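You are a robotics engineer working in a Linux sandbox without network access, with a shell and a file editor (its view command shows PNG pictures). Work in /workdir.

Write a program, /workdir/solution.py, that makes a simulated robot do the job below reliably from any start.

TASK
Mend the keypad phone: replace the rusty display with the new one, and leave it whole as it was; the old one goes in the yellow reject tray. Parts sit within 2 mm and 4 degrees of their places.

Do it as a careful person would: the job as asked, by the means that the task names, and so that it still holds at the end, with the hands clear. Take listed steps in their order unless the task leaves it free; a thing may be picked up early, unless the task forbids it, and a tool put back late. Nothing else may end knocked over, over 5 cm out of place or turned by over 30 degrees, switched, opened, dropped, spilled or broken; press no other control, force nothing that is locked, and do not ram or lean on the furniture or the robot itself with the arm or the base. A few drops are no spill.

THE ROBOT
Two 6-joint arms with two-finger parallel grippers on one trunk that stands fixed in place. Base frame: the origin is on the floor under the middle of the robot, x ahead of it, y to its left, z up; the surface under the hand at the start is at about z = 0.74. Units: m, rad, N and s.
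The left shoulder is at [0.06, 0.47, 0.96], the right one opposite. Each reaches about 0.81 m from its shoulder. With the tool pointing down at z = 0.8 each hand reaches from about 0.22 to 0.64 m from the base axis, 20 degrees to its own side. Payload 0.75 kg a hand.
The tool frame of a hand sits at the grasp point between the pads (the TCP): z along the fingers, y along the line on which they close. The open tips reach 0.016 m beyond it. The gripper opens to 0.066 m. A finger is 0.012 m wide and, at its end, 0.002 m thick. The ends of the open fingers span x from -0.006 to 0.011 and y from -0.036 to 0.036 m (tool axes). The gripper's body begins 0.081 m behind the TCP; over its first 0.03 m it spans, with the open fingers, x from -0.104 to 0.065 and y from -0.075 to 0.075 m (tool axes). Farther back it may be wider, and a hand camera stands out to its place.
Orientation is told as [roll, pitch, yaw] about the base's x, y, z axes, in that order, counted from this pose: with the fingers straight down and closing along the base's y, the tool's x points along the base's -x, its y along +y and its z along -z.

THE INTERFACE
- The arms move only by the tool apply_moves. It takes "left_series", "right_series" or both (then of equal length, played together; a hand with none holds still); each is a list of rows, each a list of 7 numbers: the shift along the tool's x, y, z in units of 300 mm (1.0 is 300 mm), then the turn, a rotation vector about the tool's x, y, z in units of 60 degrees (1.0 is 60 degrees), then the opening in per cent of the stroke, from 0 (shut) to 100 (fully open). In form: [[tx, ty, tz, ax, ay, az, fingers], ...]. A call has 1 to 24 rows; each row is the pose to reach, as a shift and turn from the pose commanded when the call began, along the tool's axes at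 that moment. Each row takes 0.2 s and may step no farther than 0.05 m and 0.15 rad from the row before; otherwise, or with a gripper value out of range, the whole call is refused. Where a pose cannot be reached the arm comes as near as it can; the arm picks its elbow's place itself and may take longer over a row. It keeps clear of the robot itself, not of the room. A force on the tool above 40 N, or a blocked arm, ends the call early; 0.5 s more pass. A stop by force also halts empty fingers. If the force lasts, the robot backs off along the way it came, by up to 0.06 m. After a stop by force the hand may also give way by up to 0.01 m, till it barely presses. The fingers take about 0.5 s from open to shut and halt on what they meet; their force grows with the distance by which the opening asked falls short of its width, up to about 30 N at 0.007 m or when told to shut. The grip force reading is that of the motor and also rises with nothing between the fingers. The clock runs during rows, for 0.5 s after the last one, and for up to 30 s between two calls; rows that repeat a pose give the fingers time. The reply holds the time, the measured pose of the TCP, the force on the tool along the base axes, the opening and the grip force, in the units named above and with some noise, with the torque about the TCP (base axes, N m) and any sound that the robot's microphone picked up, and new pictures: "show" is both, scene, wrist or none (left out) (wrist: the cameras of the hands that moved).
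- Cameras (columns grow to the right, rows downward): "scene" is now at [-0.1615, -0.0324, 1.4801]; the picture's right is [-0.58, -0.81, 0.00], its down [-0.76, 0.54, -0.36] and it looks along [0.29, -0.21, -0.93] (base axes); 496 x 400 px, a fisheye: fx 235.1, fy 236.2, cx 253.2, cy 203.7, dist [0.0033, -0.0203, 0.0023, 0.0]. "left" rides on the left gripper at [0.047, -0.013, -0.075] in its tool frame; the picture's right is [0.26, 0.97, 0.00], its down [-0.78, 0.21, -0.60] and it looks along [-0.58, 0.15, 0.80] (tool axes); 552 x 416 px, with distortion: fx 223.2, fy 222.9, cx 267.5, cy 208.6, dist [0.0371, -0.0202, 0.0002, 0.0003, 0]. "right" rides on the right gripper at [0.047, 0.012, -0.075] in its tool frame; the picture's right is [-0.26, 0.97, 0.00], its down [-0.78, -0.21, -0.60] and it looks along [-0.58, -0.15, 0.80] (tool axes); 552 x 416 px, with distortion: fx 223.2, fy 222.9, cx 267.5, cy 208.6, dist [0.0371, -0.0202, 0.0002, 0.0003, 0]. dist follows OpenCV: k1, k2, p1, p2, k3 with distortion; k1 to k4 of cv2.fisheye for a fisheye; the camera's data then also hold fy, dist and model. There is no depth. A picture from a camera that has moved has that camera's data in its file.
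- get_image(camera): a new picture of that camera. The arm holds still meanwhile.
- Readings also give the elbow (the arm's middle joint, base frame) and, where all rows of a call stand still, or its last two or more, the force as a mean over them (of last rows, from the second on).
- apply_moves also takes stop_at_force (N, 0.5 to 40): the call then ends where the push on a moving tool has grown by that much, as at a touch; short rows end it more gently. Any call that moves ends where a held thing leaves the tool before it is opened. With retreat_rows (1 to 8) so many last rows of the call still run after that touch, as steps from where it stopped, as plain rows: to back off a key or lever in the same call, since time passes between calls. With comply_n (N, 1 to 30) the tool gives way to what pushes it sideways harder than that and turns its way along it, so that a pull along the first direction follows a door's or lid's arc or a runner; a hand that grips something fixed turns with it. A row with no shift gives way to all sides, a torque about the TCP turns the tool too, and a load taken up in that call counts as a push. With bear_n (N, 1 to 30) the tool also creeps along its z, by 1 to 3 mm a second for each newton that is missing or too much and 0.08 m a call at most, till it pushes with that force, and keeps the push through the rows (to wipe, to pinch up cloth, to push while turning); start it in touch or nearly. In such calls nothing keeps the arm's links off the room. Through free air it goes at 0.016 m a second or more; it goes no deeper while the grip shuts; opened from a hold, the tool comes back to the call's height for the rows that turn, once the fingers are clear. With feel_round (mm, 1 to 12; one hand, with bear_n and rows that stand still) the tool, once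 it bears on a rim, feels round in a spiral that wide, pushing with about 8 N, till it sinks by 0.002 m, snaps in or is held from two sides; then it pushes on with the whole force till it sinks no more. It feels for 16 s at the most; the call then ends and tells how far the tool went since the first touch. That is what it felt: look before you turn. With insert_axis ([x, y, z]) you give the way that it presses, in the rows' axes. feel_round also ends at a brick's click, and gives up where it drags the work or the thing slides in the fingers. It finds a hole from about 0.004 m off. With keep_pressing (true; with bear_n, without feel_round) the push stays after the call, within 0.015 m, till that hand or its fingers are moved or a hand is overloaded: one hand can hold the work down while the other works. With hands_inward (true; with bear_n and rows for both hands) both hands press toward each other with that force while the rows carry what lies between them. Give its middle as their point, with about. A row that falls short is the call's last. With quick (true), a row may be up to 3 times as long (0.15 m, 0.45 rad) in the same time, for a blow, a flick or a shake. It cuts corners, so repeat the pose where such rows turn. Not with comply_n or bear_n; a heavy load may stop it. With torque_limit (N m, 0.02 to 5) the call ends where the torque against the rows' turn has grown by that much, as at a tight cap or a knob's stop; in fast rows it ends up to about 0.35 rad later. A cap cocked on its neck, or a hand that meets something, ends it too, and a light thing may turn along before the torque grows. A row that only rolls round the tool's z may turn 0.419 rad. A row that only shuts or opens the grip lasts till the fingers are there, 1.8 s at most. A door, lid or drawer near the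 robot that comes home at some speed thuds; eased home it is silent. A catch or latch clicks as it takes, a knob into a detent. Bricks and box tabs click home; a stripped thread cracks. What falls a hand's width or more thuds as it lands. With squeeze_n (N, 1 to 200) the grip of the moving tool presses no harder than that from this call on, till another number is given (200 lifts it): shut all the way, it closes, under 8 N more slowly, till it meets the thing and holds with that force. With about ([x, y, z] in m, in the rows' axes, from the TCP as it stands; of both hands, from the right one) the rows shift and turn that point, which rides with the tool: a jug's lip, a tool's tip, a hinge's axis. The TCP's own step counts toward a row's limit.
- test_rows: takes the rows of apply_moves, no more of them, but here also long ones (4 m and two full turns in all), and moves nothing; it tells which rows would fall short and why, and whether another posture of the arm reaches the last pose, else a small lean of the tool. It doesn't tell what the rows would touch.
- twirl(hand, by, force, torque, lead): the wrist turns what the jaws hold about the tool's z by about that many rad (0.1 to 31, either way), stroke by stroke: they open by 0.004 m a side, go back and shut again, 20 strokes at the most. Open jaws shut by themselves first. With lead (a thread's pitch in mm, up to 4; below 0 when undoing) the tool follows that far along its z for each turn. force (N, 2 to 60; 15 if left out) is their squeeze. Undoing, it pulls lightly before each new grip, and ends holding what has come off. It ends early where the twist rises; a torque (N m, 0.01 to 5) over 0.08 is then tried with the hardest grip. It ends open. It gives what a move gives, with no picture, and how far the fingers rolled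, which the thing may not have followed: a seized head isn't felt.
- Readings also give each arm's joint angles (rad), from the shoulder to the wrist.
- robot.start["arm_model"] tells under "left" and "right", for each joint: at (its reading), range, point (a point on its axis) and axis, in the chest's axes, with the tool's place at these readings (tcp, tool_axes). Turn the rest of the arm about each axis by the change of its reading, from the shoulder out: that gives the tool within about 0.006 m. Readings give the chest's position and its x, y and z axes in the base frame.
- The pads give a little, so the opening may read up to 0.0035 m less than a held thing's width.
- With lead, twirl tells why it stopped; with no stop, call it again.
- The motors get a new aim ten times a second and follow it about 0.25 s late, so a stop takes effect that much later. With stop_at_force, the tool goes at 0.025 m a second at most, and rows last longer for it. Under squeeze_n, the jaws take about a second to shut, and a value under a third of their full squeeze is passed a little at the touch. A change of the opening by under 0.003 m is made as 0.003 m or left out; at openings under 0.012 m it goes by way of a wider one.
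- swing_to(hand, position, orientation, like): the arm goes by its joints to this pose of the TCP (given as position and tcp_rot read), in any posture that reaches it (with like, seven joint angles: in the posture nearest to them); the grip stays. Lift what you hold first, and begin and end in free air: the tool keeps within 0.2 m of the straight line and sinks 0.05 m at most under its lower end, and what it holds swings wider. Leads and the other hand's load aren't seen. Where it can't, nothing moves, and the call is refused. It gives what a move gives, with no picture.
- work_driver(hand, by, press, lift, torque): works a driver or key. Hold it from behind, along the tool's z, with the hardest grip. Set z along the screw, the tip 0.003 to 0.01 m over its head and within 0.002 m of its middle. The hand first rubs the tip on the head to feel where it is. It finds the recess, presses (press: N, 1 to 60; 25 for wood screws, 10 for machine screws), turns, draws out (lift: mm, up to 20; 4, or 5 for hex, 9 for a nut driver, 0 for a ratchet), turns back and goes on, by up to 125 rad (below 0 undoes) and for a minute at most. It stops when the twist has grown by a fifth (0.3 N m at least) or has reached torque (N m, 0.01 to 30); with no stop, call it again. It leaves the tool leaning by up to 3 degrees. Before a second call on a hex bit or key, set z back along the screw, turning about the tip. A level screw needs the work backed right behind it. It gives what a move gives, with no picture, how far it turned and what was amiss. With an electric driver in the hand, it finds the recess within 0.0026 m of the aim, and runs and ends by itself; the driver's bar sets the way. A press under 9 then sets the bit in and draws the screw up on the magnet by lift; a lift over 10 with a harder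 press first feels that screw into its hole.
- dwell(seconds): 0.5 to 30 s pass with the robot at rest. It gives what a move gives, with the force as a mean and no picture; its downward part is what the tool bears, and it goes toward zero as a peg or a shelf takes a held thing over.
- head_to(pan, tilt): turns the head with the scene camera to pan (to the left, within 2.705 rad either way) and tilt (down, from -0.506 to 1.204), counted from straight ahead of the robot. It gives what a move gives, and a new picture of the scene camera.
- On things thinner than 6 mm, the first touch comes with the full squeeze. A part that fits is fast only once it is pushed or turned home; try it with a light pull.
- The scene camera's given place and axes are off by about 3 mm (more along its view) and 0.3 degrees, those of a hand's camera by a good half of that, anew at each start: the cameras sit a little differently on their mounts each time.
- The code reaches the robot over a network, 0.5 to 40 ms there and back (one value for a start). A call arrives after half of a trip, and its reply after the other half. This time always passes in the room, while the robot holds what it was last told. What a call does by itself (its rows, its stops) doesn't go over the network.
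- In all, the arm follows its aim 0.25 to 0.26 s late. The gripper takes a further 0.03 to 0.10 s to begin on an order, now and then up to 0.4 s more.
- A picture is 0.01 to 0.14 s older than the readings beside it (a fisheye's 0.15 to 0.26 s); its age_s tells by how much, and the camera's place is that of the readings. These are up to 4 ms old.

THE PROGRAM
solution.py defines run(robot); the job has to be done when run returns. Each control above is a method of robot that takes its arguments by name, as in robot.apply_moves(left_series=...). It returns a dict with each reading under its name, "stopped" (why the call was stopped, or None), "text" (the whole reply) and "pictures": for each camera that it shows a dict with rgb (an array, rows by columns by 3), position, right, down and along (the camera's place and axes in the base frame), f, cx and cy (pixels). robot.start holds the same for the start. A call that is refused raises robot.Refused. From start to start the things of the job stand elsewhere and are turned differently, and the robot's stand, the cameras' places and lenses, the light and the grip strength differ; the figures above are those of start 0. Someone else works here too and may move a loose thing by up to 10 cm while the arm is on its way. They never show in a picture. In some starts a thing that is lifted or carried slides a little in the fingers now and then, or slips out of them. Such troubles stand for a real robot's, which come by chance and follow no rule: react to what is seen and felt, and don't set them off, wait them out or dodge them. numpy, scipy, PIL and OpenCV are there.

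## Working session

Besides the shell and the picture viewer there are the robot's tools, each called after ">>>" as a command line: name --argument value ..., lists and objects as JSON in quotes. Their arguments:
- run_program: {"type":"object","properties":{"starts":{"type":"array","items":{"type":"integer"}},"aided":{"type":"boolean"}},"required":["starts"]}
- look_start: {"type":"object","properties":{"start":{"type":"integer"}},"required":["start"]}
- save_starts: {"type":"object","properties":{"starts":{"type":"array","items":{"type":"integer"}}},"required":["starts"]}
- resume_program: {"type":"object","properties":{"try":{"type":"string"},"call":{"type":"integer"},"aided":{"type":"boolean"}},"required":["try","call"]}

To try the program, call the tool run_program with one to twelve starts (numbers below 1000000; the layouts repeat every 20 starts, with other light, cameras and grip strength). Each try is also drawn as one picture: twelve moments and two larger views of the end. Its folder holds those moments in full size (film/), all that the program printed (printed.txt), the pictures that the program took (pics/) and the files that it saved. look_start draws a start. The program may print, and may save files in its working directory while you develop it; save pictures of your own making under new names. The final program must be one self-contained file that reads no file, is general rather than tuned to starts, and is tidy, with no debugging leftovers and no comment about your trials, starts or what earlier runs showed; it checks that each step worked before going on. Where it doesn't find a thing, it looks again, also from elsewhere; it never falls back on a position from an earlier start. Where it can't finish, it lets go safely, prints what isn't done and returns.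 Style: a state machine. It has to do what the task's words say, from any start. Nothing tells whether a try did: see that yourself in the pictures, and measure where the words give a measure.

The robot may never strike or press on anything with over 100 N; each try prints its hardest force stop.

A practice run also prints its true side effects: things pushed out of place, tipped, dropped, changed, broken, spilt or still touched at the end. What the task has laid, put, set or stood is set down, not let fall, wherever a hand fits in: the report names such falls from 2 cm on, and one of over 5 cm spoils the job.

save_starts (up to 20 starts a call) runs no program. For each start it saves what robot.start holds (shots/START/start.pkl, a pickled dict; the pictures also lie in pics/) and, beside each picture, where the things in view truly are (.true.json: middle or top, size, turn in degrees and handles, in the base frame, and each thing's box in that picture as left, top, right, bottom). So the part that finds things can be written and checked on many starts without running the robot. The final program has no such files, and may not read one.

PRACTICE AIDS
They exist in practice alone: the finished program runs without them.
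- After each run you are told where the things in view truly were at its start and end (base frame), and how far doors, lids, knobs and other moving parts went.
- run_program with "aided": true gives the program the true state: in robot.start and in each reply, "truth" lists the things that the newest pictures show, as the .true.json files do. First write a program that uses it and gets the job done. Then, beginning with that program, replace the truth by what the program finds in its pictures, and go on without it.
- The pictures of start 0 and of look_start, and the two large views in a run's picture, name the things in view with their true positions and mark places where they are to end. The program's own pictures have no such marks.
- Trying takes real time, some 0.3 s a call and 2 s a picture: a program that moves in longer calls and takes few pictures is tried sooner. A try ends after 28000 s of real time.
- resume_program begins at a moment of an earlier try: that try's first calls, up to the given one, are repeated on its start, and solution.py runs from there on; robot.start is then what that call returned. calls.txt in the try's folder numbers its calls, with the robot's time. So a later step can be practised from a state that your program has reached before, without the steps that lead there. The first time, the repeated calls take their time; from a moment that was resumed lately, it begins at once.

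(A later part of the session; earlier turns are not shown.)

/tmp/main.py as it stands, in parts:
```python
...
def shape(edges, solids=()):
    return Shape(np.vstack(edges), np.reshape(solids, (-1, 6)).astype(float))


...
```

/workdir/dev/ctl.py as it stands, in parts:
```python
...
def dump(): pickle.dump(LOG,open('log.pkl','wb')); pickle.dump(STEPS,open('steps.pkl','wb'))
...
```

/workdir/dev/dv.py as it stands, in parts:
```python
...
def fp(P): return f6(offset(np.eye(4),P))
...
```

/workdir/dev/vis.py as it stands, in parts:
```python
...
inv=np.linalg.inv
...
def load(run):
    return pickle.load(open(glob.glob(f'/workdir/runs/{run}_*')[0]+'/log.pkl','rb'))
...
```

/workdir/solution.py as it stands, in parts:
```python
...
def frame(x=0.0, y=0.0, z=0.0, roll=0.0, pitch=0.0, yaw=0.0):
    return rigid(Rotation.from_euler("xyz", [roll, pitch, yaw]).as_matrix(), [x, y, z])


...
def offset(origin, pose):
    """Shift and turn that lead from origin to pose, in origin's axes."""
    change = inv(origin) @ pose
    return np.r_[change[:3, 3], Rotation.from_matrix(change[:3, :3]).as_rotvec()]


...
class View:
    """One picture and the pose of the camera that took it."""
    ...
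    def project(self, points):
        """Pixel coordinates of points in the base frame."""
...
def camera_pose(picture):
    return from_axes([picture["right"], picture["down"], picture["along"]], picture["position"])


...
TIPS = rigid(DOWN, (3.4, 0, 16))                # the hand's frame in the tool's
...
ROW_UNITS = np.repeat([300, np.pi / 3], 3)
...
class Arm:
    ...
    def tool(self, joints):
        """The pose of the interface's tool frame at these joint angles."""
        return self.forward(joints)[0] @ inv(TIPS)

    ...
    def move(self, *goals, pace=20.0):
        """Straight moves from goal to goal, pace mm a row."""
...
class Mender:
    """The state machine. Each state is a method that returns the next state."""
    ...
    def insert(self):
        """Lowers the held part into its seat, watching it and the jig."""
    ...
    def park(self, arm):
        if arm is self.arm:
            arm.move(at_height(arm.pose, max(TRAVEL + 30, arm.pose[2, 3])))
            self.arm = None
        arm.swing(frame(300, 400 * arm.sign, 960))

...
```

>>> run_program --starts '[100,101,102,103,104,105,106,107,108,109]'

```text
start 100: the program ran to its end; ended at 521 s after 543 calls; force stops 0; side effects: none; picture: runs/053_start100/film.png
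truly, at the start (base frame, m): new display middle [0.464, 0.107, 0.757], turned -99.0 degrees; front shell middle [0.385, -0.11, 0.771], turned -90.0 degrees; battery cover middle [0.385, -0.11, 0.778], turned -90.0 degrees; rejects top [0.305, 0.08, 0.744], turned -87.0 degrees; yellow reject tray middle [0.305, 0.08, 0.751], turned -87.0 degrees; parts board middle [0.355, -0.31, 0.747], turned -90.0 degrees; parts board middle [0.464, 0.107, 0.747], turned -98.0 degrees; yellow small plug middle [0.431, 0.354, 0.744], turned -90.0 degrees; orange keypad phone middle [0.546, 0.328, 0.772], turned -90.0 degrees; yellow lead middle [0.289, 0.375, 0.742]; leaflet middle [0.686, -0.011, 0.873], turned -98.0 degrees; yellow wide plug middle [0.431, 0.396, 0.744], turned -90.0 degrees
truly, at the end (base frame, m): new display middle [0.406, -0.11, 0.771], turned -90.0 degrees; front shell middle [0.385, -0.11, 0.771], turned -90.0 degrees; battery cover middle [0.385, -0.11, 0.778], turned -90.0 degrees; rusty display middle [0.306, 0.082, 0.746], turned -41.0 degrees; rejects top [0.305, 0.08, 0.744], turned -87.0 degrees; yellow lead middle [0.289, 0.375, 0.742]; parts board middle [0.355, -0.31, 0.747], turned -90.0 degrees; orange keypad phone middle [0.546, 0.328, 0.772], turned -90.0 degrees; purple phone middle [0.567, 0.416, 0.772], turned -90.0 degrees; green phone middle [0.564, 0.504, 0.772], turned -90.0 degrees; yellow reject tray middle [0.305, 0.08, 0.751], turned -87.0 degrees; parts board middle [0.464, 0.107, 0.747], turned -98.0 degrees

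start 101: the program ran to its end; ended at 636 s after 707 calls; force stops 0; side effects: none; picture: runs/053_start101/film.png
truly, at the start (base frame, m): new display middle [0.517, 0.182, 0.757], turned -116.0 degrees; front shell middle [0.485, -0.06, 0.771], turned -90.0 degrees; battery cover middle [0.485, -0.06, 0.778], turned -90.0 degrees; rejects top [0.419, 0.047, 0.744], turned -173.0 degrees; parts board middle [0.517, 0.182, 0.747], turned -115.0 degrees; yellow reject tray middle [0.419, 0.047, 0.751], turned -173.0 degrees; parts board middle [0.455, -0.26, 0.747], turned -90.0 degrees; yellow lead middle [0.389, 0.425, 0.742]; orange keypad phone middle [0.646, 0.378, 0.772], turned -90.0 degrees; leaflet middle [0.728, -0.161, 0.873], turned -87.0 degrees
truly, at the end (base frame, m): new display middle [0.506, -0.06, 0.771], turned -90.0 degrees; phone board middle [0.485, -0.06, 0.775], turned -90.0 degrees; front shell middle [0.485, -0.06, 0.771], turned -90.0 degrees; inner chassis middle [0.485, -0.06, 0.777], turned -91.0 degrees; battery cover middle [0.485, -0.06, 0.778], turned -91.0 degrees; rusty display middle [0.42, 0.045, 0.746], turned -173.0 degrees; rejects top [0.419, 0.047, 0.744], turned -173.0 degrees; yellow lead middle [0.389, 0.425, 0.742]; parts board middle [0.455, -0.26, 0.747], turned -90.0 degrees; parts board middle [0.517, 0.182, 0.747], turned -115.0 degrees; orange keypad phone middle [0.646, 0.378, 0.772], turned -90.0 degrees; purple phone middle [0.667, 0.466, 0.772], turned -90.0 degrees; yellow reject tray middle [0.419, 0.047, 0.751], turned -173.0 degrees; green phone middle [0.664, 0.554, 0.772], turned -90.0 degrees

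start 102: the program ran to its end; ended at 607 s after 679 calls; force stops 0; side effects: none; picture: runs/053_start102/film.png
truly, at the start (base frame, m): new display middle [0.479, 0.134, 0.757], turned -94.0 degrees; front shell middle [0.385, -0.06, 0.771], turned -90.0 degrees; battery cover middle [0.385, -0.06, 0.778], turned -90.0 degrees; rejects top [0.305, 0.13, 0.744], turned -87.0 degrees; yellow reject tray middle [0.305, 0.13, 0.751], turned -87.0 degrees; parts board middle [0.479, 0.134, 0.747], turned -93.0 degrees; yellow small plug middle [0.431, 0.404, 0.744], turned -90.0 degrees; parts board middle [0.355, -0.26, 0.747], turned -90.0 degrees; orange keypad phone middle [0.546, 0.378, 0.772], turned -90.0 degrees; yellow lead middle [0.289, 0.425, 0.742]; yellow wide plug middle [0.431, 0.446, 0.744], turned -90.0 degrees; leaflet middle [0.672, 0.06, 0.873], turned -91.0 degrees; purple phone middle [0.567, 0.466, 0.772], turned -90.0 degrees; brown pin plug middle [0.435, 0.522, 0.744], turned -90.0 degrees
truly, at the end (base frame, m): new display middle [0.406, -0.06, 0.771], turned -90.0 degrees; front shell middle [0.385, -0.06, 0.771], turned -90.0 degrees; battery cover middle [0.385, -0.06, 0.778], turned -89.0 degrees; rusty display middle [0.31, 0.128, 0.746], turned -87.0 degrees; rejects top [0.305, 0.13, 0.744], turned -87.0 degrees; yellow lead middle [0.289, 0.425, 0.742]; yellow small plug middle [0.431, 0.404, 0.744], turned -90.0 degrees; yellow wide plug middle [0.431, 0.446, 0.744], turned -90.0 degrees; parts board middle [0.355, -0.26, 0.747], turned -90.0 degrees; brown pin plug middle [0.435, 0.522, 0.744], turned -90.0 degrees; orange keypad phone middle [0.546, 0.378, 0.772], turned -90.0 degrees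; purple phone middle [0.567, 0.466, 0.772], turned -90.0 degrees; yellow reject tray middle [0.305, 0.13, 0.751], turned -87.0 degrees; green phone middle [0.564, 0.554, 0.772], turned -90.0 degrees; parts board middle [0.479, 0.134, 0.747], turned -93.0 degrees

start 103: the program ran to its end; ended at 359 s after 300 calls; force stops 0; side effects: none; picture: runs/053_start103/film.png
truly, at the start (base frame, m): new display middle [0.445, 0.033, 0.757], turned -121.0 degrees; front shell middle [0.385, -0.16, 0.771], turned -90.0 degrees; battery cover middle [0.385, -0.16, 0.778], turned -90.0 degrees; rejects top [0.305, 0.03, 0.744], turned -87.0 degrees; yellow reject tray middle [0.305, 0.03, 0.751], turned -87.0 degrees; parts board middle [0.445, 0.033, 0.747], turned -120.0 degrees; parts board middle [0.355, -0.36, 0.747], turned -90.0 degrees; yellow small plug middle [0.431, 0.304, 0.744], turned -90.0 degrees; yellow lead middle [0.289, 0.325, 0.742]; orange keypad phone middle [0.546, 0.278, 0.772], turned -90.0 degrees; yellow wide plug middle [0.431, 0.346, 0.744], turned -90.0 degrees; leaflet middle [0.66, -0.118, 0.873], turned -83.0 degrees; purple phone middle [0.567, 0.366, 0.772], turned -90.0 degrees
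truly, at the end (base frame, m): new display middle [0.198, -0.144, 0.742], turned -100.0 degrees; phone board middle [0.355, -0.266, 0.757], turned -90.0 degrees; blue battery middle [0.355, -0.38, 0.758], turned -90.0 degrees; front shell middle [0.385, -0.16, 0.771], turned -90.0 degrees; inner chassis middle [0.355, -0.324, 0.76], turned -90.0 degrees; battery cover middle [0.353, -0.445, 0.763], turned -90.0 degrees; rusty display middle [0.306, 0.032, 0.746], turned -87.0 degrees; rejects top [0.306, 0.027, 0.744], turned -87.0 degrees; yellow lead middle [0.289, 0.325, 0.742]; parts board middle [0.355, -0.36, 0.747], turned -90.0 degrees; green phone middle [0.564, 0.454, 0.772], turned -90.0 degrees; purple phone middle [0.567, 0.366, 0.772], turned -90.0 degrees; orange keypad phone middle [0.546, 0.278, 0.772], turned -90.0 degrees; yellow reject tray middle [0.306, 0.027, 0.751], turned -87.0 degrees
new display to jig: the right arm stopped: out of reach
new display to jig: the right arm stopped: out of reach
new display to jig: the right arm stopped: out of reach
new display to jig: the right arm stopped: out of reach
new display to jig: the right arm stopped: out of reach
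new display to jig: the right arm stopped: out of reach
new display to jig: the right arm stopped: out of reach
new display to jig: the right arm stopped: out of reach
new display to jig: the right arm stopped: out of reach
new display to jig: the right arm stopped: out of reach
new display to jig: the right arm stopped: out of reach
new display to jig: the right arm stopped: out of reach
new display to jig: the right arm stopped: out of reach
new display to jig: the right arm stopped: out of reach
new display to jig: the right arm stopped: out of reach
new display to jig: the right arm stopped: out of reach
new display to jig: the right arm stopped: out of reach
new display to jig: the right arm stopped: out of reach
new display to jig: the right arm stopped: out of reach
new display to jig: the right arm stopped: out of reach
not done: new display to jig
not done: board to jig
not done: chassis to jig
not done: battery to jig
not done: cover to jig

start 104: the program ran to its end; ended at 529 s after 546 calls; force stops 0; side effects: none; picture: runs/053_start104/film.png
truly, at the start (base frame, m): new display middle [0.455, 0.105, 0.757], turned -66.0 degrees; front shell middle [0.385, -0.11, 0.771], turned -90.0 degrees; battery cover middle [0.385, -0.11, 0.778], turned -90.0 degrees; rejects top [0.305, 0.08, 0.744], turned -87.0 degrees; parts board middle [0.355, -0.31, 0.747], turned -90.0 degrees; yellow reject tray middle [0.305, 0.08, 0.751], turned -87.0 degrees; parts board middle [0.455, 0.105, 0.747], turned -65.0 degrees; leaflet middle [0.676, -0.044, 0.873], turned -78.0 degrees; yellow lead middle [0.289, 0.375, 0.742]
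truly, at the end (base frame, m): new display middle [0.406, -0.11, 0.771], turned -90.0 degrees; front shell middle [0.385, -0.11, 0.771], turned -90.0 degrees; battery cover middle [0.385, -0.11, 0.778], turned -90.0 degrees; rusty display middle [0.304, 0.082, 0.746], turned -179.0 degrees; rejects top [0.305, 0.08, 0.744], turned -87.0 degrees; yellow lead middle [0.289, 0.375, 0.742]; parts board middle [0.355, -0.309, 0.747], turned -90.0 degrees; orange keypad phone middle [0.546, 0.328, 0.772], turned -90.0 degrees; purple phone middle [0.567, 0.416, 0.772], turned -90.0 degrees; green phone middle [0.564, 0.504, 0.772], turned -90.0 degrees; yellow reject tray middle [0.305, 0.08, 0.751], turned -87.0 degrees; parts board middle [0.455, 0.105, 0.747], turned -65.0 degrees

start 105: the program ran to its end; ended at 507 s after 543 calls; force stops 0; side effects: none; picture: runs/053_start105/film.png
truly, at the start (base frame, m): new display middle [0.432, 0.109, 0.757], turned -75.0 degrees; front shell middle [0.385, -0.11, 0.771], turned -90.0 degrees; battery cover middle [0.385, -0.11, 0.778], turned -90.0 degrees; rejects top [0.305, 0.08, 0.744], turned -87.0 degrees; yellow reject tray middle [0.305, 0.08, 0.751], turned -87.0 degrees; parts board middle [0.355, -0.31, 0.747], turned -90.0 degrees; parts board middle [0.432, 0.109, 0.747], turned -74.0 degrees; leaflet middle [0.681, -0.075, 0.873], turned -100.0 degrees; yellow small plug middle [0.431, 0.354, 0.744], turned -90.0 degrees; orange keypad phone middle [0.546, 0.328, 0.772], turned -90.0 degrees; yellow lead middle [0.289, 0.375, 0.742]; yellow wide plug middle [0.431, 0.396, 0.744], turned -90.0 degrees
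truly, at the end (base frame, m): new display middle [0.406, -0.11, 0.771], turned -90.0 degrees; front shell middle [0.385, -0.11, 0.771], turned -90.0 degrees; battery cover middle [0.385, -0.11, 0.778], turned -90.0 degrees; rusty display middle [0.305, 0.081, 0.746], turned -64.0 degrees; rejects top [0.305, 0.08, 0.744], turned -87.0 degrees; yellow lead middle [0.289, 0.375, 0.742]; parts board middle [0.355, -0.31, 0.747], turned -90.0 degrees; orange keypad phone middle [0.546, 0.328, 0.772], turned -90.0 degrees; purple phone middle [0.567, 0.416, 0.772], turned -90.0 degrees; green phone middle [0.564, 0.504, 0.772], turned -90.0 degrees; parts board middle [0.432, 0.109, 0.747], turned -74.0 degrees; yellow reject tray middle [0.305, 0.08, 0.751], turned -87.0 degrees

start 106: the program ran to its end; ended at 541 s after 568 calls; force stops 0; side effects: none; picture: runs/053_start106/film.png
truly, at the start (base frame, m): new display middle [0.429, 0.104, 0.757], turned -92.0 degrees; front shell middle [0.385, -0.11, 0.771], turned -90.0 degrees; battery cover middle [0.385, -0.11, 0.778], turned -90.0 degrees; rejects top [0.305, 0.08, 0.744], turned -87.0 degrees; leaflet middle [0.612, -0.177, 0.873], turned -89.0 degrees; parts board middle [0.355, -0.31, 0.747], turned -90.0 degrees; yellow reject tray middle [0.305, 0.08, 0.751], turned -87.0 degrees; parts board middle [0.429, 0.104, 0.747], turned -91.0 degrees; yellow small plug middle [0.431, 0.354, 0.744], turned -90.0 degrees; yellow lead middle [0.289, 0.375, 0.742]; orange keypad phone middle [0.546, 0.328, 0.772], turned -90.0 degrees; yellow wide plug middle [0.43, 0.396, 0.744], turned -90.0 degrees
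truly, at the end (base frame, m): new display middle [0.406, -0.11, 0.771], turned -90.0 degrees; front shell middle [0.385, -0.11, 0.771], turned -90.0 degrees; battery cover middle [0.385, -0.11, 0.778], turned -90.0 degrees; rusty display middle [0.305, 0.08, 0.746], turned -179.0 degrees; rejects top [0.305, 0.08, 0.744], turned -87.0 degrees; yellow lead middle [0.289, 0.375, 0.742]; parts board middle [0.355, -0.31, 0.747], turned -90.0 degrees; orange keypad phone middle [0.546, 0.328, 0.772], turned -90.0 degrees; purple phone middle [0.567, 0.416, 0.772], turned -90.0 degrees; green phone middle [0.564, 0.504, 0.772], turned -90.0 degrees; yellow reject tray middle [0.305, 0.08, 0.751], turned -87.0 degrees; parts board middle [0.429, 0.104, 0.747], turned -91.0 degrees; leaflet middle [0.612, -0.177, 0.873], turned -89.0 degrees

start 107: the program ran to its end; ended at 538 s after 559 calls; force stops 0; side effects: none; picture: runs/053_start107/film.png
truly, at the start (base frame, m): new display middle [0.426, 0.137, 0.757], turned -100.0 degrees; front shell middle [0.435, -0.11, 0.771], turned -90.0 degrees; battery cover middle [0.435, -0.11, 0.778], turned -90.0 degrees; rejects top [0.374, 0.009, 0.744], turned -84.0 degrees; yellow reject tray middle [0.374, 0.009, 0.751], turned -84.0 degrees; parts board middle [0.426, 0.137, 0.747], turned -99.0 degrees; parts board middle [0.405, -0.31, 0.747], turned -90.0 degrees; leaflet middle [0.661, -0.188, 0.873], turned -89.0 degrees; yellow lead middle [0.339, 0.375, 0.742]; yellow small plug middle [0.481, 0.354, 0.744], turned -90.0 degrees; orange keypad phone middle [0.596, 0.328, 0.772], turned -90.0 degrees; yellow wide plug middle [0.481, 0.396, 0.744], turned -90.0 degrees
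truly, at the end (base frame, m): new display middle [0.456, -0.11, 0.771], turned -90.0 degrees; front shell middle [0.435, -0.11, 0.771], turned -90.0 degrees; battery cover middle [0.435, -0.11, 0.778], turned -90.0 degrees; rusty display middle [0.376, 0.008, 0.746], turned -84.0 degrees; rejects top [0.374, 0.008, 0.744], turned -84.0 degrees; yellow lead middle [0.339, 0.375, 0.742]; parts board middle [0.405, -0.31, 0.747], turned -90.0 degrees; yellow wide plug middle [0.481, 0.396, 0.744], turned -90.0 degrees; yellow small plug middle [0.481, 0.354, 0.744], turned -90.0 degrees; brown pin plug middle [0.485, 0.472, 0.744], turned -90.0 degrees; orange keypad phone middle [0.596, 0.328, 0.772], turned -90.0 degrees; parts board middle [0.426, 0.137, 0.747], turned -99.0 degrees; purple phone middle [0.617, 0.416, 0.772], turned -90.0 degrees; green phone middle [0.614, 0.504, 0.772], turned -90.0 degrees; leaflet middle [0.661, -0.188, 0.873], turned -89.0 degrees

start 108: the program ran to its end; ended at 647 s after 637 calls; force stops 0; side effects: none; picture: runs/053_start108/film.png
truly, at the start (base frame, m): new display middle [0.524, 0.049, 0.757], turned -76.0 degrees; battery cover middle [0.435, -0.06, 0.778], turned -90.0 degrees; rejects top [0.355, 0.13, 0.744], turned -87.0 degrees; parts board middle [0.405, -0.26, 0.747], turned -90.0 degrees; yellow reject tray middle [0.355, 0.13, 0.751], turned -87.0 degrees; parts board middle [0.524, 0.049, 0.747], turned -75.0 degrees
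truly, at the end (base frame, m): new display middle [0.456, -0.06, 0.771], turned -90.0 degrees; front shell middle [0.435, -0.06, 0.771], turned -90.0 degrees; battery cover middle [0.435, -0.06, 0.778], turned -90.0 degrees; rusty display middle [0.357, 0.129, 0.746], turned -87.0 degrees; rejects top [0.355, 0.129, 0.744], turned -87.0 degrees; yellow lead middle [0.339, 0.425, 0.742]; parts board middle [0.405, -0.26, 0.747], turned -90.0 degrees; yellow reject tray middle [0.355, 0.129, 0.751], turned -87.0 degrees; orange keypad phone middle [0.596, 0.378, 0.772], turned -90.0 degrees; purple phone middle [0.617, 0.466, 0.772], turned -90.0 degrees; green phone middle [0.614, 0.554, 0.772], turned -90.0 degrees
new display to jig: cannot find the new display

start 109: the program ran to its end; ended at 513 s after 622 calls; force stops 0; side effects: none; picture: runs/053_start109/film.png
truly, at the start (base frame, m): new display middle [0.493, 0.017, 0.757], turned -75.0 degrees; front shell middle [0.435, -0.21, 0.771], turned -90.0 degrees; battery cover middle [0.435, -0.21, 0.778], turned -90.0 degrees; rejects top [0.355, -0.02, 0.744], turned -87.0 degrees; yellow reject tray middle [0.355, -0.02, 0.751], turned -87.0 degrees; parts board middle [0.493, 0.017, 0.747], turned -74.0 degrees; parts board middle [0.405, -0.41, 0.747], turned -90.0 degrees; yellow lead middle [0.339, 0.275, 0.742]; leaflet middle [0.673, -0.197, 0.873], turned -91.0 degrees; orange keypad phone middle [0.596, 0.228, 0.772], turned -90.0 degrees; yellow wide plug middle [0.48, 0.296, 0.744], turned -90.0 degrees; brown pin plug middle [0.485, 0.372, 0.744], turned -90.0 degrees; purple phone middle [0.617, 0.316, 0.772], turned -90.0 degrees
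truly, at the end (base frame, m): new display middle [0.456, -0.21, 0.771], turned -90.0 degrees; front shell middle [0.435, -0.21, 0.771], turned -90.0 degrees; battery cover middle [0.435, -0.21, 0.778], turned -90.0 degrees; rusty display middle [0.356, -0.018, 0.746], turned -87.0 degrees; rejects top [0.355, -0.02, 0.744], turned -87.0 degrees; parts board middle [0.405, -0.41, 0.747], turned -90.0 degrees; yellow lead middle [0.339, 0.275, 0.742]; yellow wide plug middle [0.48, 0.296, 0.744], turned -90.0 degrees; yellow small plug middle [0.481, 0.254, 0.744], turned -90.0 degrees; green phone middle [0.614, 0.404, 0.772], turned -90.0 degrees; purple phone middle [0.617, 0.316, 0.772], turned -90.0 degrees; orange keypad phone middle [0.596, 0.228, 0.772], turned -90.0 degrees; leaflet middle [0.673, -0.197, 0.873], turned -91.0 degrees; yellow reject tray middle [0.355, -0.02, 0.751], turned -87.0 degrees
```

View /workdir/runs/053_start103/film.png

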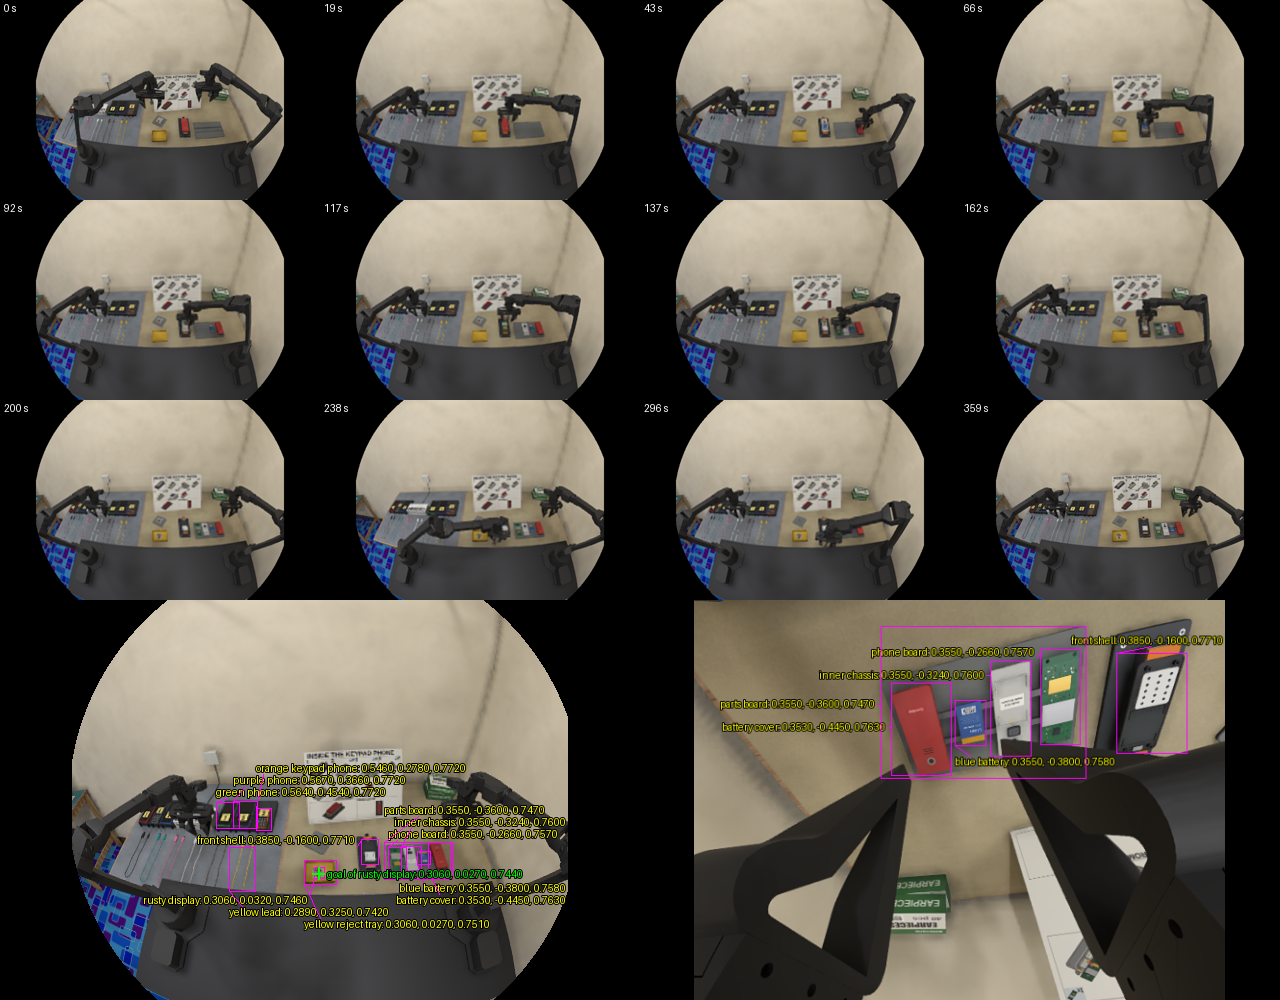

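```bash
cd /workdir; cp -r src /tmp/src_053; cp solution.py /tmp/solution_053.py; ls runs/053_start103; sed -n 205,300p runs/053_start103/calls.txt | cut -c1-200; ls runs/053_start103/pics | tail -30
```

```text
calls.txt
film
film.png
pics
printed.txt
solution.py
205 233.4 s apply_moves
206 234.4 s apply_moves
207 235.7 s apply_moves
208 237.6 s apply_moves
209 239.5 s apply_moves
210 241.9 s swing_to
211 246.4 s apply_moves
212 247.7 s apply_moves
213 247.7 s get_image
214 249.5 s apply_moves
215 249.5 s get_image
216 251.2 s apply_moves
217 252.9 s apply_moves
218 253.7 s apply_moves
219 255.0 s apply_moves
220 256.9 s apply_moves
221 257.6 s swing_to
222 258.9 s apply_moves
223 260.2 s apply_moves
224 262.2 s apply_moves
225 262.9 s swing_to
226 264.0 s apply_moves
227 265.3 s apply_moves
228 267.2 s apply_moves
229 268.0 s swing_to
230 269.1 s apply_moves
231 270.4 s apply_moves
232 272.3 s apply_moves
233 273.0 s swing_to
234 274.2 s apply_moves
235 275.5 s apply_moves
236 277.4 s apply_moves
237 278.1 s swing_to
238 279.2 s apply_moves
239 280.6 s apply_moves
240 282.5 s apply_moves
241 283.2 s swing_to
242 284.3 s apply_moves
243 285.6 s apply_moves
244 287.7 s apply_moves
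245 288.5 s swing_to
246 289.8 s apply_moves
247 291.1 s apply_moves
248 293.0 s apply_moves
249 293.7 s swing_to
250 294.9 s apply_moves
251 296.2 s apply_moves
252 298.1 s apply_moves
253 298.8 s swing_to
254 299.9 s apply_moves
255 301.2 s apply_moves
256 303.2 s apply_moves
257 303.9 s swing_to
258 305.0 s apply_moves
259 306.3 s apply_moves
260 308.2 s apply_moves
261 309.0 s swing_to
262 310.1 s apply_moves
263 311.4 s apply_moves
264 313.3 s apply_moves
265 314.0 s swing_to
266 315.2 s apply_moves
267 316.5 s apply_moves
268 318.4 s apply_moves
269 319.1 s swing_to
270 320.4 s apply_moves
271 321.8 s apply_moves
272 323.7 s apply_moves
273 324.4 s swing_to
274 325.5 s apply_moves
275 326.8 s apply_moves
276 328.7 s apply_moves
277 329.5 s swing_to
278 330.6 s apply_moves
279 331.9 s apply_moves
280 333.8 s apply_moves
281 334.5 s swing_to
282 335.9 s apply_moves
283 337.2 s apply_moves
284 339.1 s apply_moves
285 339.8 s swing_to
286 340.9 s apply_moves
287 342.2 s apply_moves
288 344.1 s apply_moves
289 344.9 s swing_to
290 346.0 s apply_moves
291 347.3 s apply_moves
292 349.2 s apply_moves
293 350.0 s swing_to
294 351.3 s apply_moves
295 352.6 s apply_moves
296 354.5 s apply_moves
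297 355.2 s swing_to
298 356.4 s apply_moves
299 358.1 s swing_to
300 358.8 s swing_to
193_right.json
193_right.png
194_right.json
194_right.png
197_scene.json
197_scene.png
199_left.json
199_left.png
201_left.json
201_left.png
205_scene.json
205_scene.png
208_left.json
208_left.png
212_left.json
212_left.png
214_left.json
214_left.png
216_left.json
216_left.png
218_left.json
218_left.png
220_left.json
220_left.png
226_left.json
226_left.png
243_right.json
243_right.png
245_right.json
245_right.png
```

```bash
cd /workdir; sed -n 185,216p runs/053_start103/calls.txt; python3 - <<'E'
import cv2,numpy as np,json
d='runs/053_start103/pics/'
n=['205_scene','208_left','212_left','214_left','216_left','218_left','220_left','226_left','243_right','245_right']
ims=[]
for k in n:
    im=cv2.resize(cv2.imread(d+k+'.png'),(480,362)); cv2.putText(im,k,(5,20),0,.7,(0,255,255),2); ims.append(im)
    print(k,json.load(open(d+k+'.json')).get('position'))
ims+= [np.zeros_like(ims[0])]*2
cv2.imwrite('pics/v.png',np.vstack([np.hstack(ims[i:i+3]) for i in (0,3,6,9)]))
E
```

```text
185 212.7 s apply_moves
186 212.7 s get_image
187 213.8 s apply_moves
188 213.8 s get_image
189 214.8 s apply_moves
190 214.8 s get_image
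191 216.1 s apply_moves
192 216.1 s get_image
193 217.7 s apply_moves
194 219.2 s apply_moves
195 220.6 s apply_moves
196 224.5 s apply_moves
197 224.5 s get_image
198 226.8 s apply_moves
199 227.8 s apply_moves
200 228.9 s apply_moves
201 229.8 s apply_moves
202 230.7 s apply_moves
203 231.6 s apply_moves
204 232.5 s apply_moves
205 233.4 s apply_moves
206 234.4 s apply_moves
207 235.7 s apply_moves
208 237.6 s apply_moves
209 239.5 s apply_moves
210 241.9 s swing_to
211 246.4 s apply_moves
212 247.7 s apply_moves
213 247.7 s get_image
214 249.5 s apply_moves
215 249.5 s get_image
216 251.2 s apply_moves
205_scene [-0.1248, 0.0008, 1.5107]
208_left [0.3962, 0.0519, 0.8942]
212_left [0.3997, 0.0469, 0.875]
214_left [0.3982, 0.0485, 0.8516]
216_left [0.3994, 0.0477, 0.8496]
218_left [0.4003, 0.0479, 0.8464]
220_left [0.4001, 0.0482, 0.8471]
226_left [0.2157, -0.0649, 0.8808]
243_right [0.2248, -0.039, 0.8793]
245_right [0.2083, -0.0669, 0.8802]
```

View /workdir/pics/v.png

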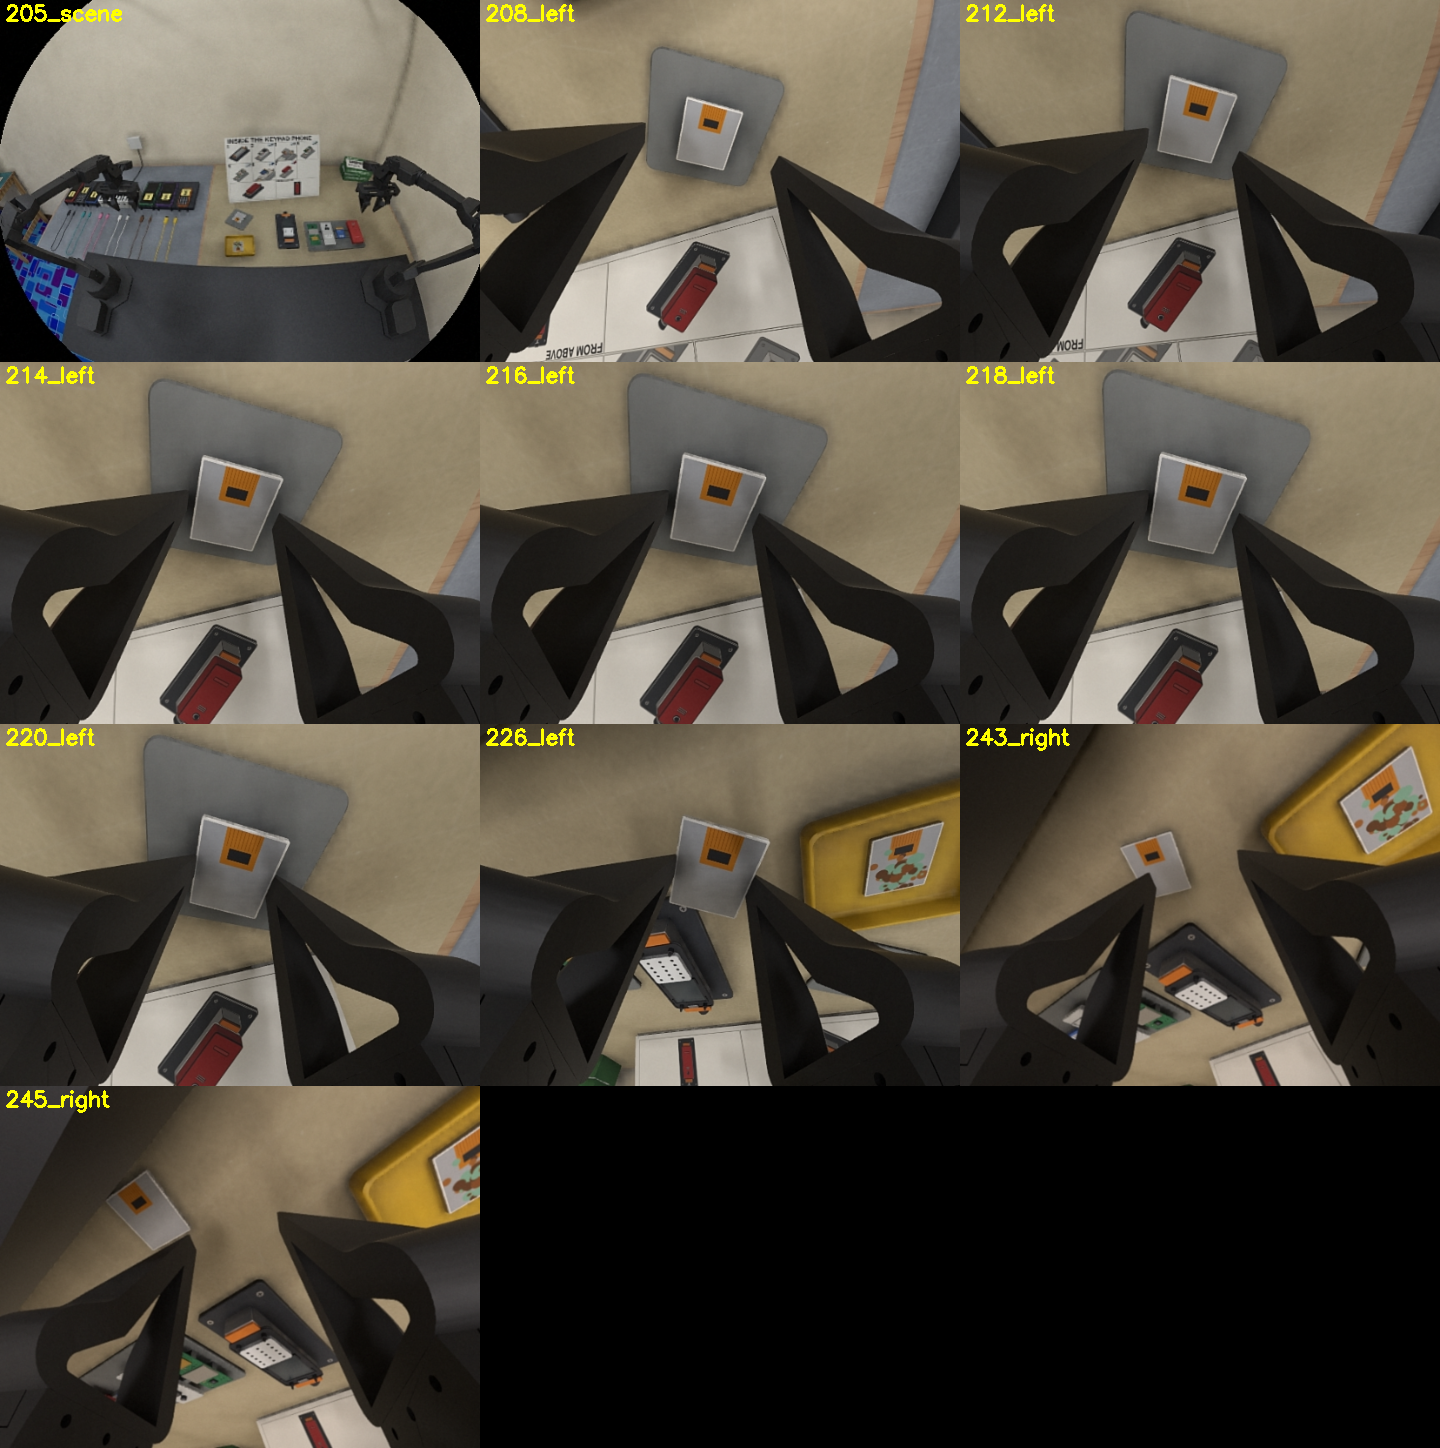

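```bash
cd /workdir; cat dev/x_reach.py; cat dev/dv.py; cat dev/build.py; sed -n 108,151p src/b_shapes.py; python3 - <<'E'
import pickle,glob
print(glob.glob('shots/*')[:30])
s=pickle.load(open('shots/3/start.pkl','rb')); print(s.keys()); print(s['arm_model']['right'])
E
```

```text
from dv import *
def run(robot):
    m=Mender(robot)
    for a in m.arms: m.park(a)
    a=m.arms[1]; f=robot.apply_moves; L=[]
    class R:
        def __getattr__(s,k):
            def g(**kw):
                r=getattr(robot,k)(**kw); L.append(r); return r
            return g
    a.robot=R(); a.move(frame(300,-20,830,pitch=-.4))
    for x in (300,258,300,225,300):
        g=frame(x,-20,749,pitch=-.4)
        try: a.move(g)
        except Trouble as t: print(t)
        print(x,f6(error(g,a.pose)),L[-1]['stopped'],[l[:260] for l in L[-1]['text'].split('\n') if not re.match('(left_|right_|clock|chest|head)',l)])
    print([k for k in L[-1] if not k.startswith(('left','right'))])
"""dev helpers in mm on top of the built program"""
import sys,pickle,glob,json; sys.path.insert(0,'/workdir/dev')
import build; M=build.module(); from main import *
from vis import show, plot
np.set_printoptions(precision=2,suppress=True,linewidth=200)
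def f6(v): return '['+' '.join(f'{x:.2f}' for x in v[:3])+' | '+' '.join(f'{x*1000:.0f}' for x in v[3:])+']'
def fp(P): return f6(offset(np.eye(4),P))
def draw(view,items,zoom=2,mask=True,label=''):
    im=view.picture['rgb'].copy()
    if mask: im[view.hidden>0]=im[view.hidden>0]*.6+np.array([0,40,60])
    im=cv2.resize(im,None,fx=zoom,fy=zoom,interpolation=cv2.INTER_CUBIC)
    for body,pose,blockers in items:
        e=view.visible(body,pose,blockers)
        if not len(e): continue
        px=view.project(apply(pose,e[:,:3])); fo,n,w=view.seek(e,pose,2); ok=(np.abs(((px-fo)*n).sum(1))<1)&(w>0)
        for p,o in zip(px,ok): cv2.circle(im,tuple(np.rint(((p+.5)*zoom-.5)*8).astype(int)),8,(0,255,0) if o else (255,0,255),-1,cv2.LINE_AA,3)
    if label: cv2.putText(im,label,(4,14),0,.5,(255,255,0),1,cv2.LINE_AA)
    return im
class Fake:
    Refused=RuntimeError
    def __init__(s,n): s.start=pickle.load(open(f'/workdir/shots/{n}/start.pkl','rb'))
import glob
def source(): return ''.join(open(f).read() for f in sorted(glob.glob('/workdir/src/[a-z]_*.py')))
def module():
    import types,sys
    open('/tmp/main.py','w').write(source())
    m=types.ModuleType('main'); m.__file__='/tmp/main.py'; sys.modules['main']=m; exec(compile(source(),'/tmp/main.py','exec'),m.__dict__); return m
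    y = side * width / 2
    return (np.array([-TIP, y + side * 3.89, 0]), np.array([-6.36, side * 11.71, 30]),
            np.array([TIP, y, 0]), np.array([11.0, side * 3.07, 30]))


def finger_hull(width, side):
    """Points whose hull covers a finger as the hand's camera sees it."""
    near, near_run, far, far_run = finger_lines(width, side)
    return [near, far, near + 1.2 * near_run, far + 2.5 * far_run,
            near + (-15, side * 45, 58), near + (-12, side * 110, 58), far + (30, side * 90, 55)]


def hand_points(width):
    """Points on the fingers and the gripper's body that may bump into things."""
    points = [(x, y, 97) for x in (-65, 20, 104) for y in (-75, 0, 75)]
    for side, z in product((-1, 1), (0, 6, 12, 20, 28, 36, 45, 55)):
        near, near_run, far, far_run = finger_lines(width, side)
        near, far = near + z / 30 * near_run, far + z / 30 * far_run
        points += product((near[0], 0, far[0]), (near[1], side * width / 2), (z,))
    return np.array(points)


def way_in(grasp):
    """The direction from which fingers come to this grasp: square to the part, and between them."""
    return grasp[:3, :3] @ (grasp[2, :3] * (1, 0, 1))


def relief(solids, pose, points):
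    """How far each point is over the boxes of a level thing; infinite beside them."""
    local = apply(inv(pose), points)[..., None, :]
    low, high = solids[:, 0:4:2] - 1, solids[:, 1:4:2] + 1
    over = np.all((low < local[..., :2]) & (local[..., :2] < high), axis=-1)
    return np.where(over, local[..., 2] - solids[:, 5], np.inf).min(axis=-1)


def fingers(width):
    edges = []
    for side in (-1, 1):
        near, near_run, far, far_run = finger_lines(width, side)
        edges += [line(far - (1.2, 0, 0), far - (8.2, 0, 0), (0, -side, -1), DARK, 0.9),
                  line(near + 0.08 * near_run, near + near_run, (-1, 0, 0), DARK, 1.5),
                  line(far + 0.08 * far_run, far + far_run, (1, -side, 0), DARK, 1.5)]
    return shape(edges)

['shots/3', 'shots/8', 'shots/5', 'shots/17', 'shots/9', 'shots/2', 'shots/11', 'shots/13', 'shots/6', 'shots/14', 'shots/19', 'shots/7', 'shots/0', 'shots/10', 'shots/18', 'shots/15', 'shots/12', 'shots/16', 'shots/4', 'shots/1']
dict_keys(['stopped', 'text', 'clock', 'left_position', 'left_tcp_rot', 'left_force', 'left_wrist_torque', 'left_width', 'left_finger_force', 'left_joint angles', 'left_elbow', 'right_position', 'right_tcp_rot', 'right_force', 'right_wrist_torque', 'right_width', 'right_finger_force', 'right_joint angles', 'right_elbow', 'chest position', 'chest axes', 'head pan, tilt', 'pictures', 'arm_model'])
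{'at': [0.70476, 0.11729, 0.0, 1.61809, 0.00017, 1.42349, 0.7004], 'range': [[-3.05433, 3.05433], [-1.81514, 1.22173], [0.0, 0.0], [0.03491, 3.10669], [-3.05433, 3.05433], [-1.8326, 2.19911], [-3.05433, 3.05433]], 'point': [[0.06, -0.47, -0.048], [0.06, -0.47, 0.0], [0.06, -0.47, 0.0], [0.1318, -0.4089, 0.291], [0.2821, -0.2811, 0.2582], [0.3572, -0.2172, 0.2418], [0.3558, -0.2184, 0.1371]], 'axis': [[0.0, 0.0, 1.0], [-0.6479, 0.7617, 0.0], [0.0, 0.0, 0.0], [-0.6479, 0.7617, 0.0], [0.7514, 0.6391, -0.1639], [-0.6479, 0.7618, 0.0001], [-0.0133, -0.0111, -0.9999]], 'slides': [False, False, False, False, False, False, False], 'tcp': [0.3546, -0.2194, 0.0421], 'tool_axes': [[-0.9999, -0.0035, 0.0125], [-0.0036, 0.9999, -0.0111], [-0.0125, -0.0111, -0.9999]]}
```

```bash
cd /workdir; python3 - <<'E'
import cv2,numpy as np,json
d='runs/053_start103/pics/'
a=cv2.resize(cv2.imread(d+'245_right.png'),None,fx=1.5,fy=1.5); b=cv2.imread(d+'205_scene.png'); b=cv2.resize(b,None,fx=a.shape[0]/b.shape[0],fy=a.shape[0]/b.shape[0])
cv2.imwrite('pics/v.png',np.hstack([a,b[:a.shape[0]]]))
E
```

```text
(no output)
```

View /workdir/pics/v.png

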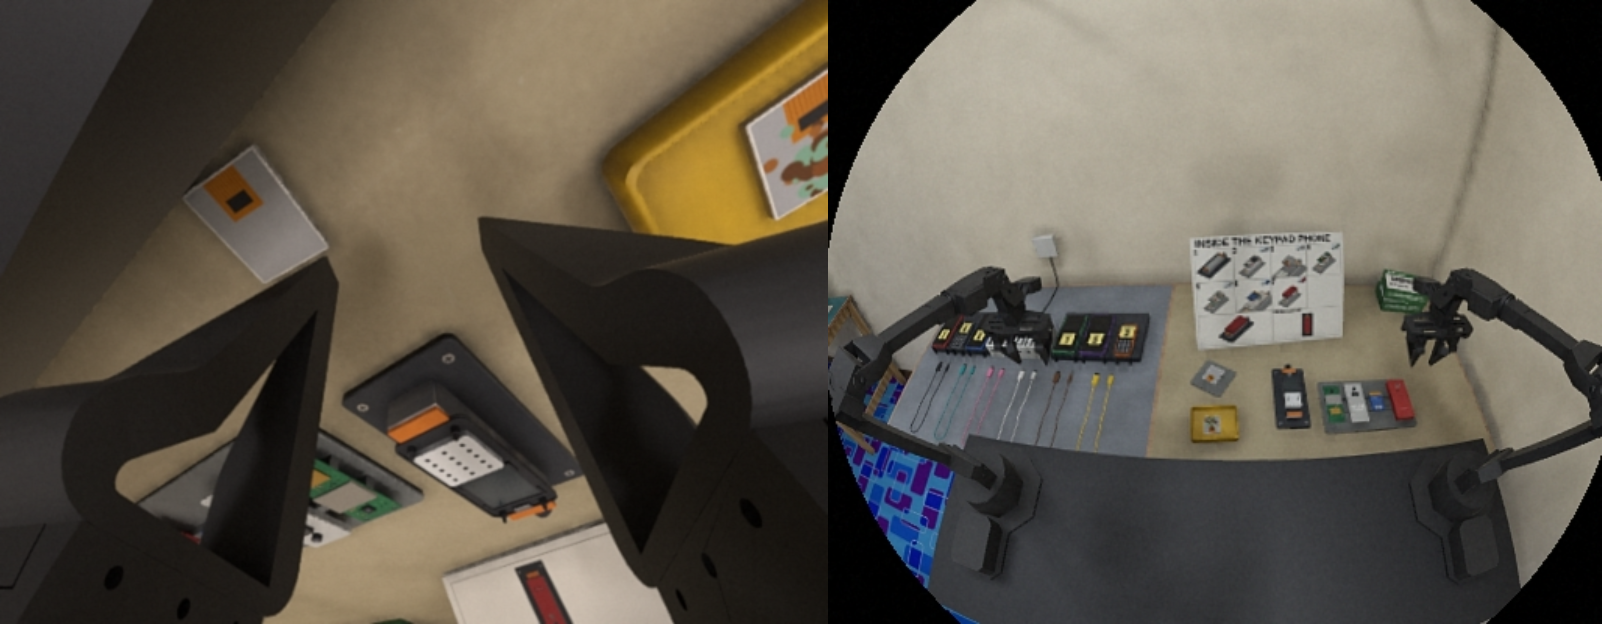

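```bash
cd /workdir; cat > dev/x_base.py <<'E'
from dv import *
import time
def run(robot):
    m=Mender(robot); rng=np.random.default_rng(0); out=[]
    for a in m.arms: m.park(a)
    a=m.arms[0]; a.move(frame(330,-150,900)); origin=a.tool(a.aim); t=time.time()
    for i in range(1500):
        g=frame(rng.uniform(165,270),rng.uniform(-330,-60),rng.choice([742,rng.uniform(742,880)]))@frame(yaw=rng.uniform(-1.8,3.0))@frame(roll=rng.choice([0,rng.uniform(-.4,.4)]),pitch=rng.uniform(-.6,.6))
        row=offset(origin,g@inv(TIPS))/ROW_UNITS; o=rng.choice([100,68,0])
        try: r=robot.test_rows(right_series=[[*row.tolist(),float(o)]])
        except robot.Refused as e: out.append((g,o,'REF '+str(e))); continue
        out.append((g,o,r['text']))
        if i<6: print(fp(g),r['text'][:500],[k for k in r])
    print(time.time()-t); pickle.dump(out,open('out.pkl','wb'))
E
printf "import sys; sys.path.insert(0,'/workdir/dev')\nfrom x_base import run\n" > solution.py
python3 - <<'E'
import sys; sys.path.insert(0,'/workdir/dev')
from dv import *
def ray(pic,uv,z):
    V=View(pic,camera_pose(pic)); from scipy.optimize import least_squares
    return least_squares(lambda p: V.project(np.r_[p,z])-uv,[300,-100]).x
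d='runs/053_start103/pics/245_right'
j=json.load(open(d+'.json')); j['rgb']=cv2.imread(d+'.png'); print({k:v for k,v in j.items() if k!='rgb'})
for uv in [(38,385),(200,170),(330,10),(252,147),(186,195),(262,282),(328,248)]: print(uv,ray(j,np.array(uv)/1.5,740))
E
```

```text
{'position': [0.2083, -0.0669, 0.8802], 'right': [0.7076, 0.7048, -0.0513], 'down': [0.587, -0.5459, 0.5979], 'along': [0.3934, -0.4532, -0.7999], 'f': 223.2, 'cx': 267.5, 'cy': 208.6, 'fy': 222.9, 'dist': [0.0371, -0.0202, 0.0002, 0.0003, 0], 'model': 'radial', 'age_s': 0.079}
(38, 385) [ 154.17 -366.85]
(200, 170) [ 170.7  -154.86]
(330, 10) [178.8  -79.02]
(252, 147) [ 181.28 -131.86]
(186, 195) [ 170.94 -169.  ]
(262, 282) [ 216.16 -183.69]
(328, 248) [ 227.73 -144.6 ]
```

>>> run_program --starts '[103]' --aided true

```text
start 103: the program ran to its end; ended at 27 s after 1503 calls; force stops 0; side effects: none; picture: runs/054_start103/film.png
truly, at the start (base frame, m): new display middle [0.445, 0.033, 0.757], turned -121.0 degrees; front shell middle [0.385, -0.16, 0.771], turned -90.0 degrees; battery cover middle [0.385, -0.16, 0.778], turned -90.0 degrees; rejects top [0.305, 0.03, 0.744], turned -87.0 degrees; yellow reject tray middle [0.305, 0.03, 0.751], turned -87.0 degrees; parts board middle [0.445, 0.033, 0.747], turned -120.0 degrees; parts board middle [0.355, -0.36, 0.747], turned -90.0 degrees; yellow small plug middle [0.431, 0.304, 0.744], turned -90.0 degrees; yellow lead middle [0.289, 0.325, 0.742]; orange keypad phone middle [0.546, 0.278, 0.772], turned -90.0 degrees; yellow wide plug middle [0.431, 0.346, 0.744], turned -90.0 degrees; leaflet middle [0.66, -0.118, 0.873], turned -83.0 degrees; purple phone middle [0.567, 0.366, 0.772],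 turned -90.0 degrees
truly, at the end (base frame, m): new display middle [0.445, 0.033, 0.757], turned -121.0 degrees; front shell middle [0.385, -0.16, 0.771], turned -90.0 degrees; battery cover middle [0.385, -0.16, 0.778], turned -90.0 degrees; rejects top [0.305, 0.03, 0.744], turned -87.0 degrees; yellow reject tray middle [0.305, 0.03, 0.751], turned -87.0 degrees; yellow lead middle [0.289, 0.325, 0.742]; brown pin plug middle [0.435, 0.422, 0.744], turned -90.0 degrees; parts board middle [0.445, 0.033, 0.747], turned -120.0 degrees; yellow wide plug middle [0.431, 0.346, 0.744], turned -90.0 degrees; parts board middle [0.355, -0.36, 0.747], turned -90.0 degrees; yellow small plug middle [0.431, 0.304, 0.744], turned -90.0 degrees; leaflet middle [0.66, -0.118, 0.873], turned -83.0 degrees; purple phone middle [0.567, 0.366, 0.772], turned -90.0 degrees; green phone middle [0.564, 0.454, 0.772], turned -90.0 degrees; orange keypad phone middle [0.546, 0.278, 0.772], turned -90.0 degrees
[231.88 -257.16 742.00 | -135 77 2100] right hand would fall short: row 1 (row 1: the arm would meet the robot's body; short by 0.032 m and 0.297 rad; no clear posture reaches the last pose from here; it does with the tool turned by [-0.262, 0.454, -0.07] rad about the base axes) ['stopped', 'text', 'right hand would fall short', 'truth', 'pictures']
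[222.08 -77.53 854.59 | 451 -57 -1800] right hand would fall short: row 1 (row 1: joint 6 at its end (1 is at the shoulder); short by 0.019 m and 0.227 rad; another posture of the arm reaches the last pose) ['stopped', 'text', 'right hand would fall short', 'truth', 'pictures']
[183.44 -96.94 742.00 | 52 -449 225] right hand would fall short: row 1 (row 1: the arm would meet the robot's body; short by 0.065 m and 0.14 rad; no clear posture reaches the last pose from here) ['stopped', 'text', 'right hand would fall short', 'truth', 'pictures']
[232.95 -163.85 794.95 | -269 21 2975] every row is in reach ['stopped', 'text', 'every row is in reach', 'truth', 'pictures']
[237.29 -224.99 760.64 | -139 -71 719] right hand would fall short: row 1 (row 1: the arm would meet the robot's body; short by 0.008 m and 0.035 rad; no clear posture reaches the last pose from here; it does with the tool turned by [-0.175, 0.192, -0.035] rad about the base axes) ['stopped', 'text', 'right hand would fall short', 'truth', 'pictures']
[263.07 -233.40 820.87 | 58 -139 -250] every row is in reach ['stopped', 'text', 'every row is in reach', 'truth', 'pictures']
110.07036471366882
```

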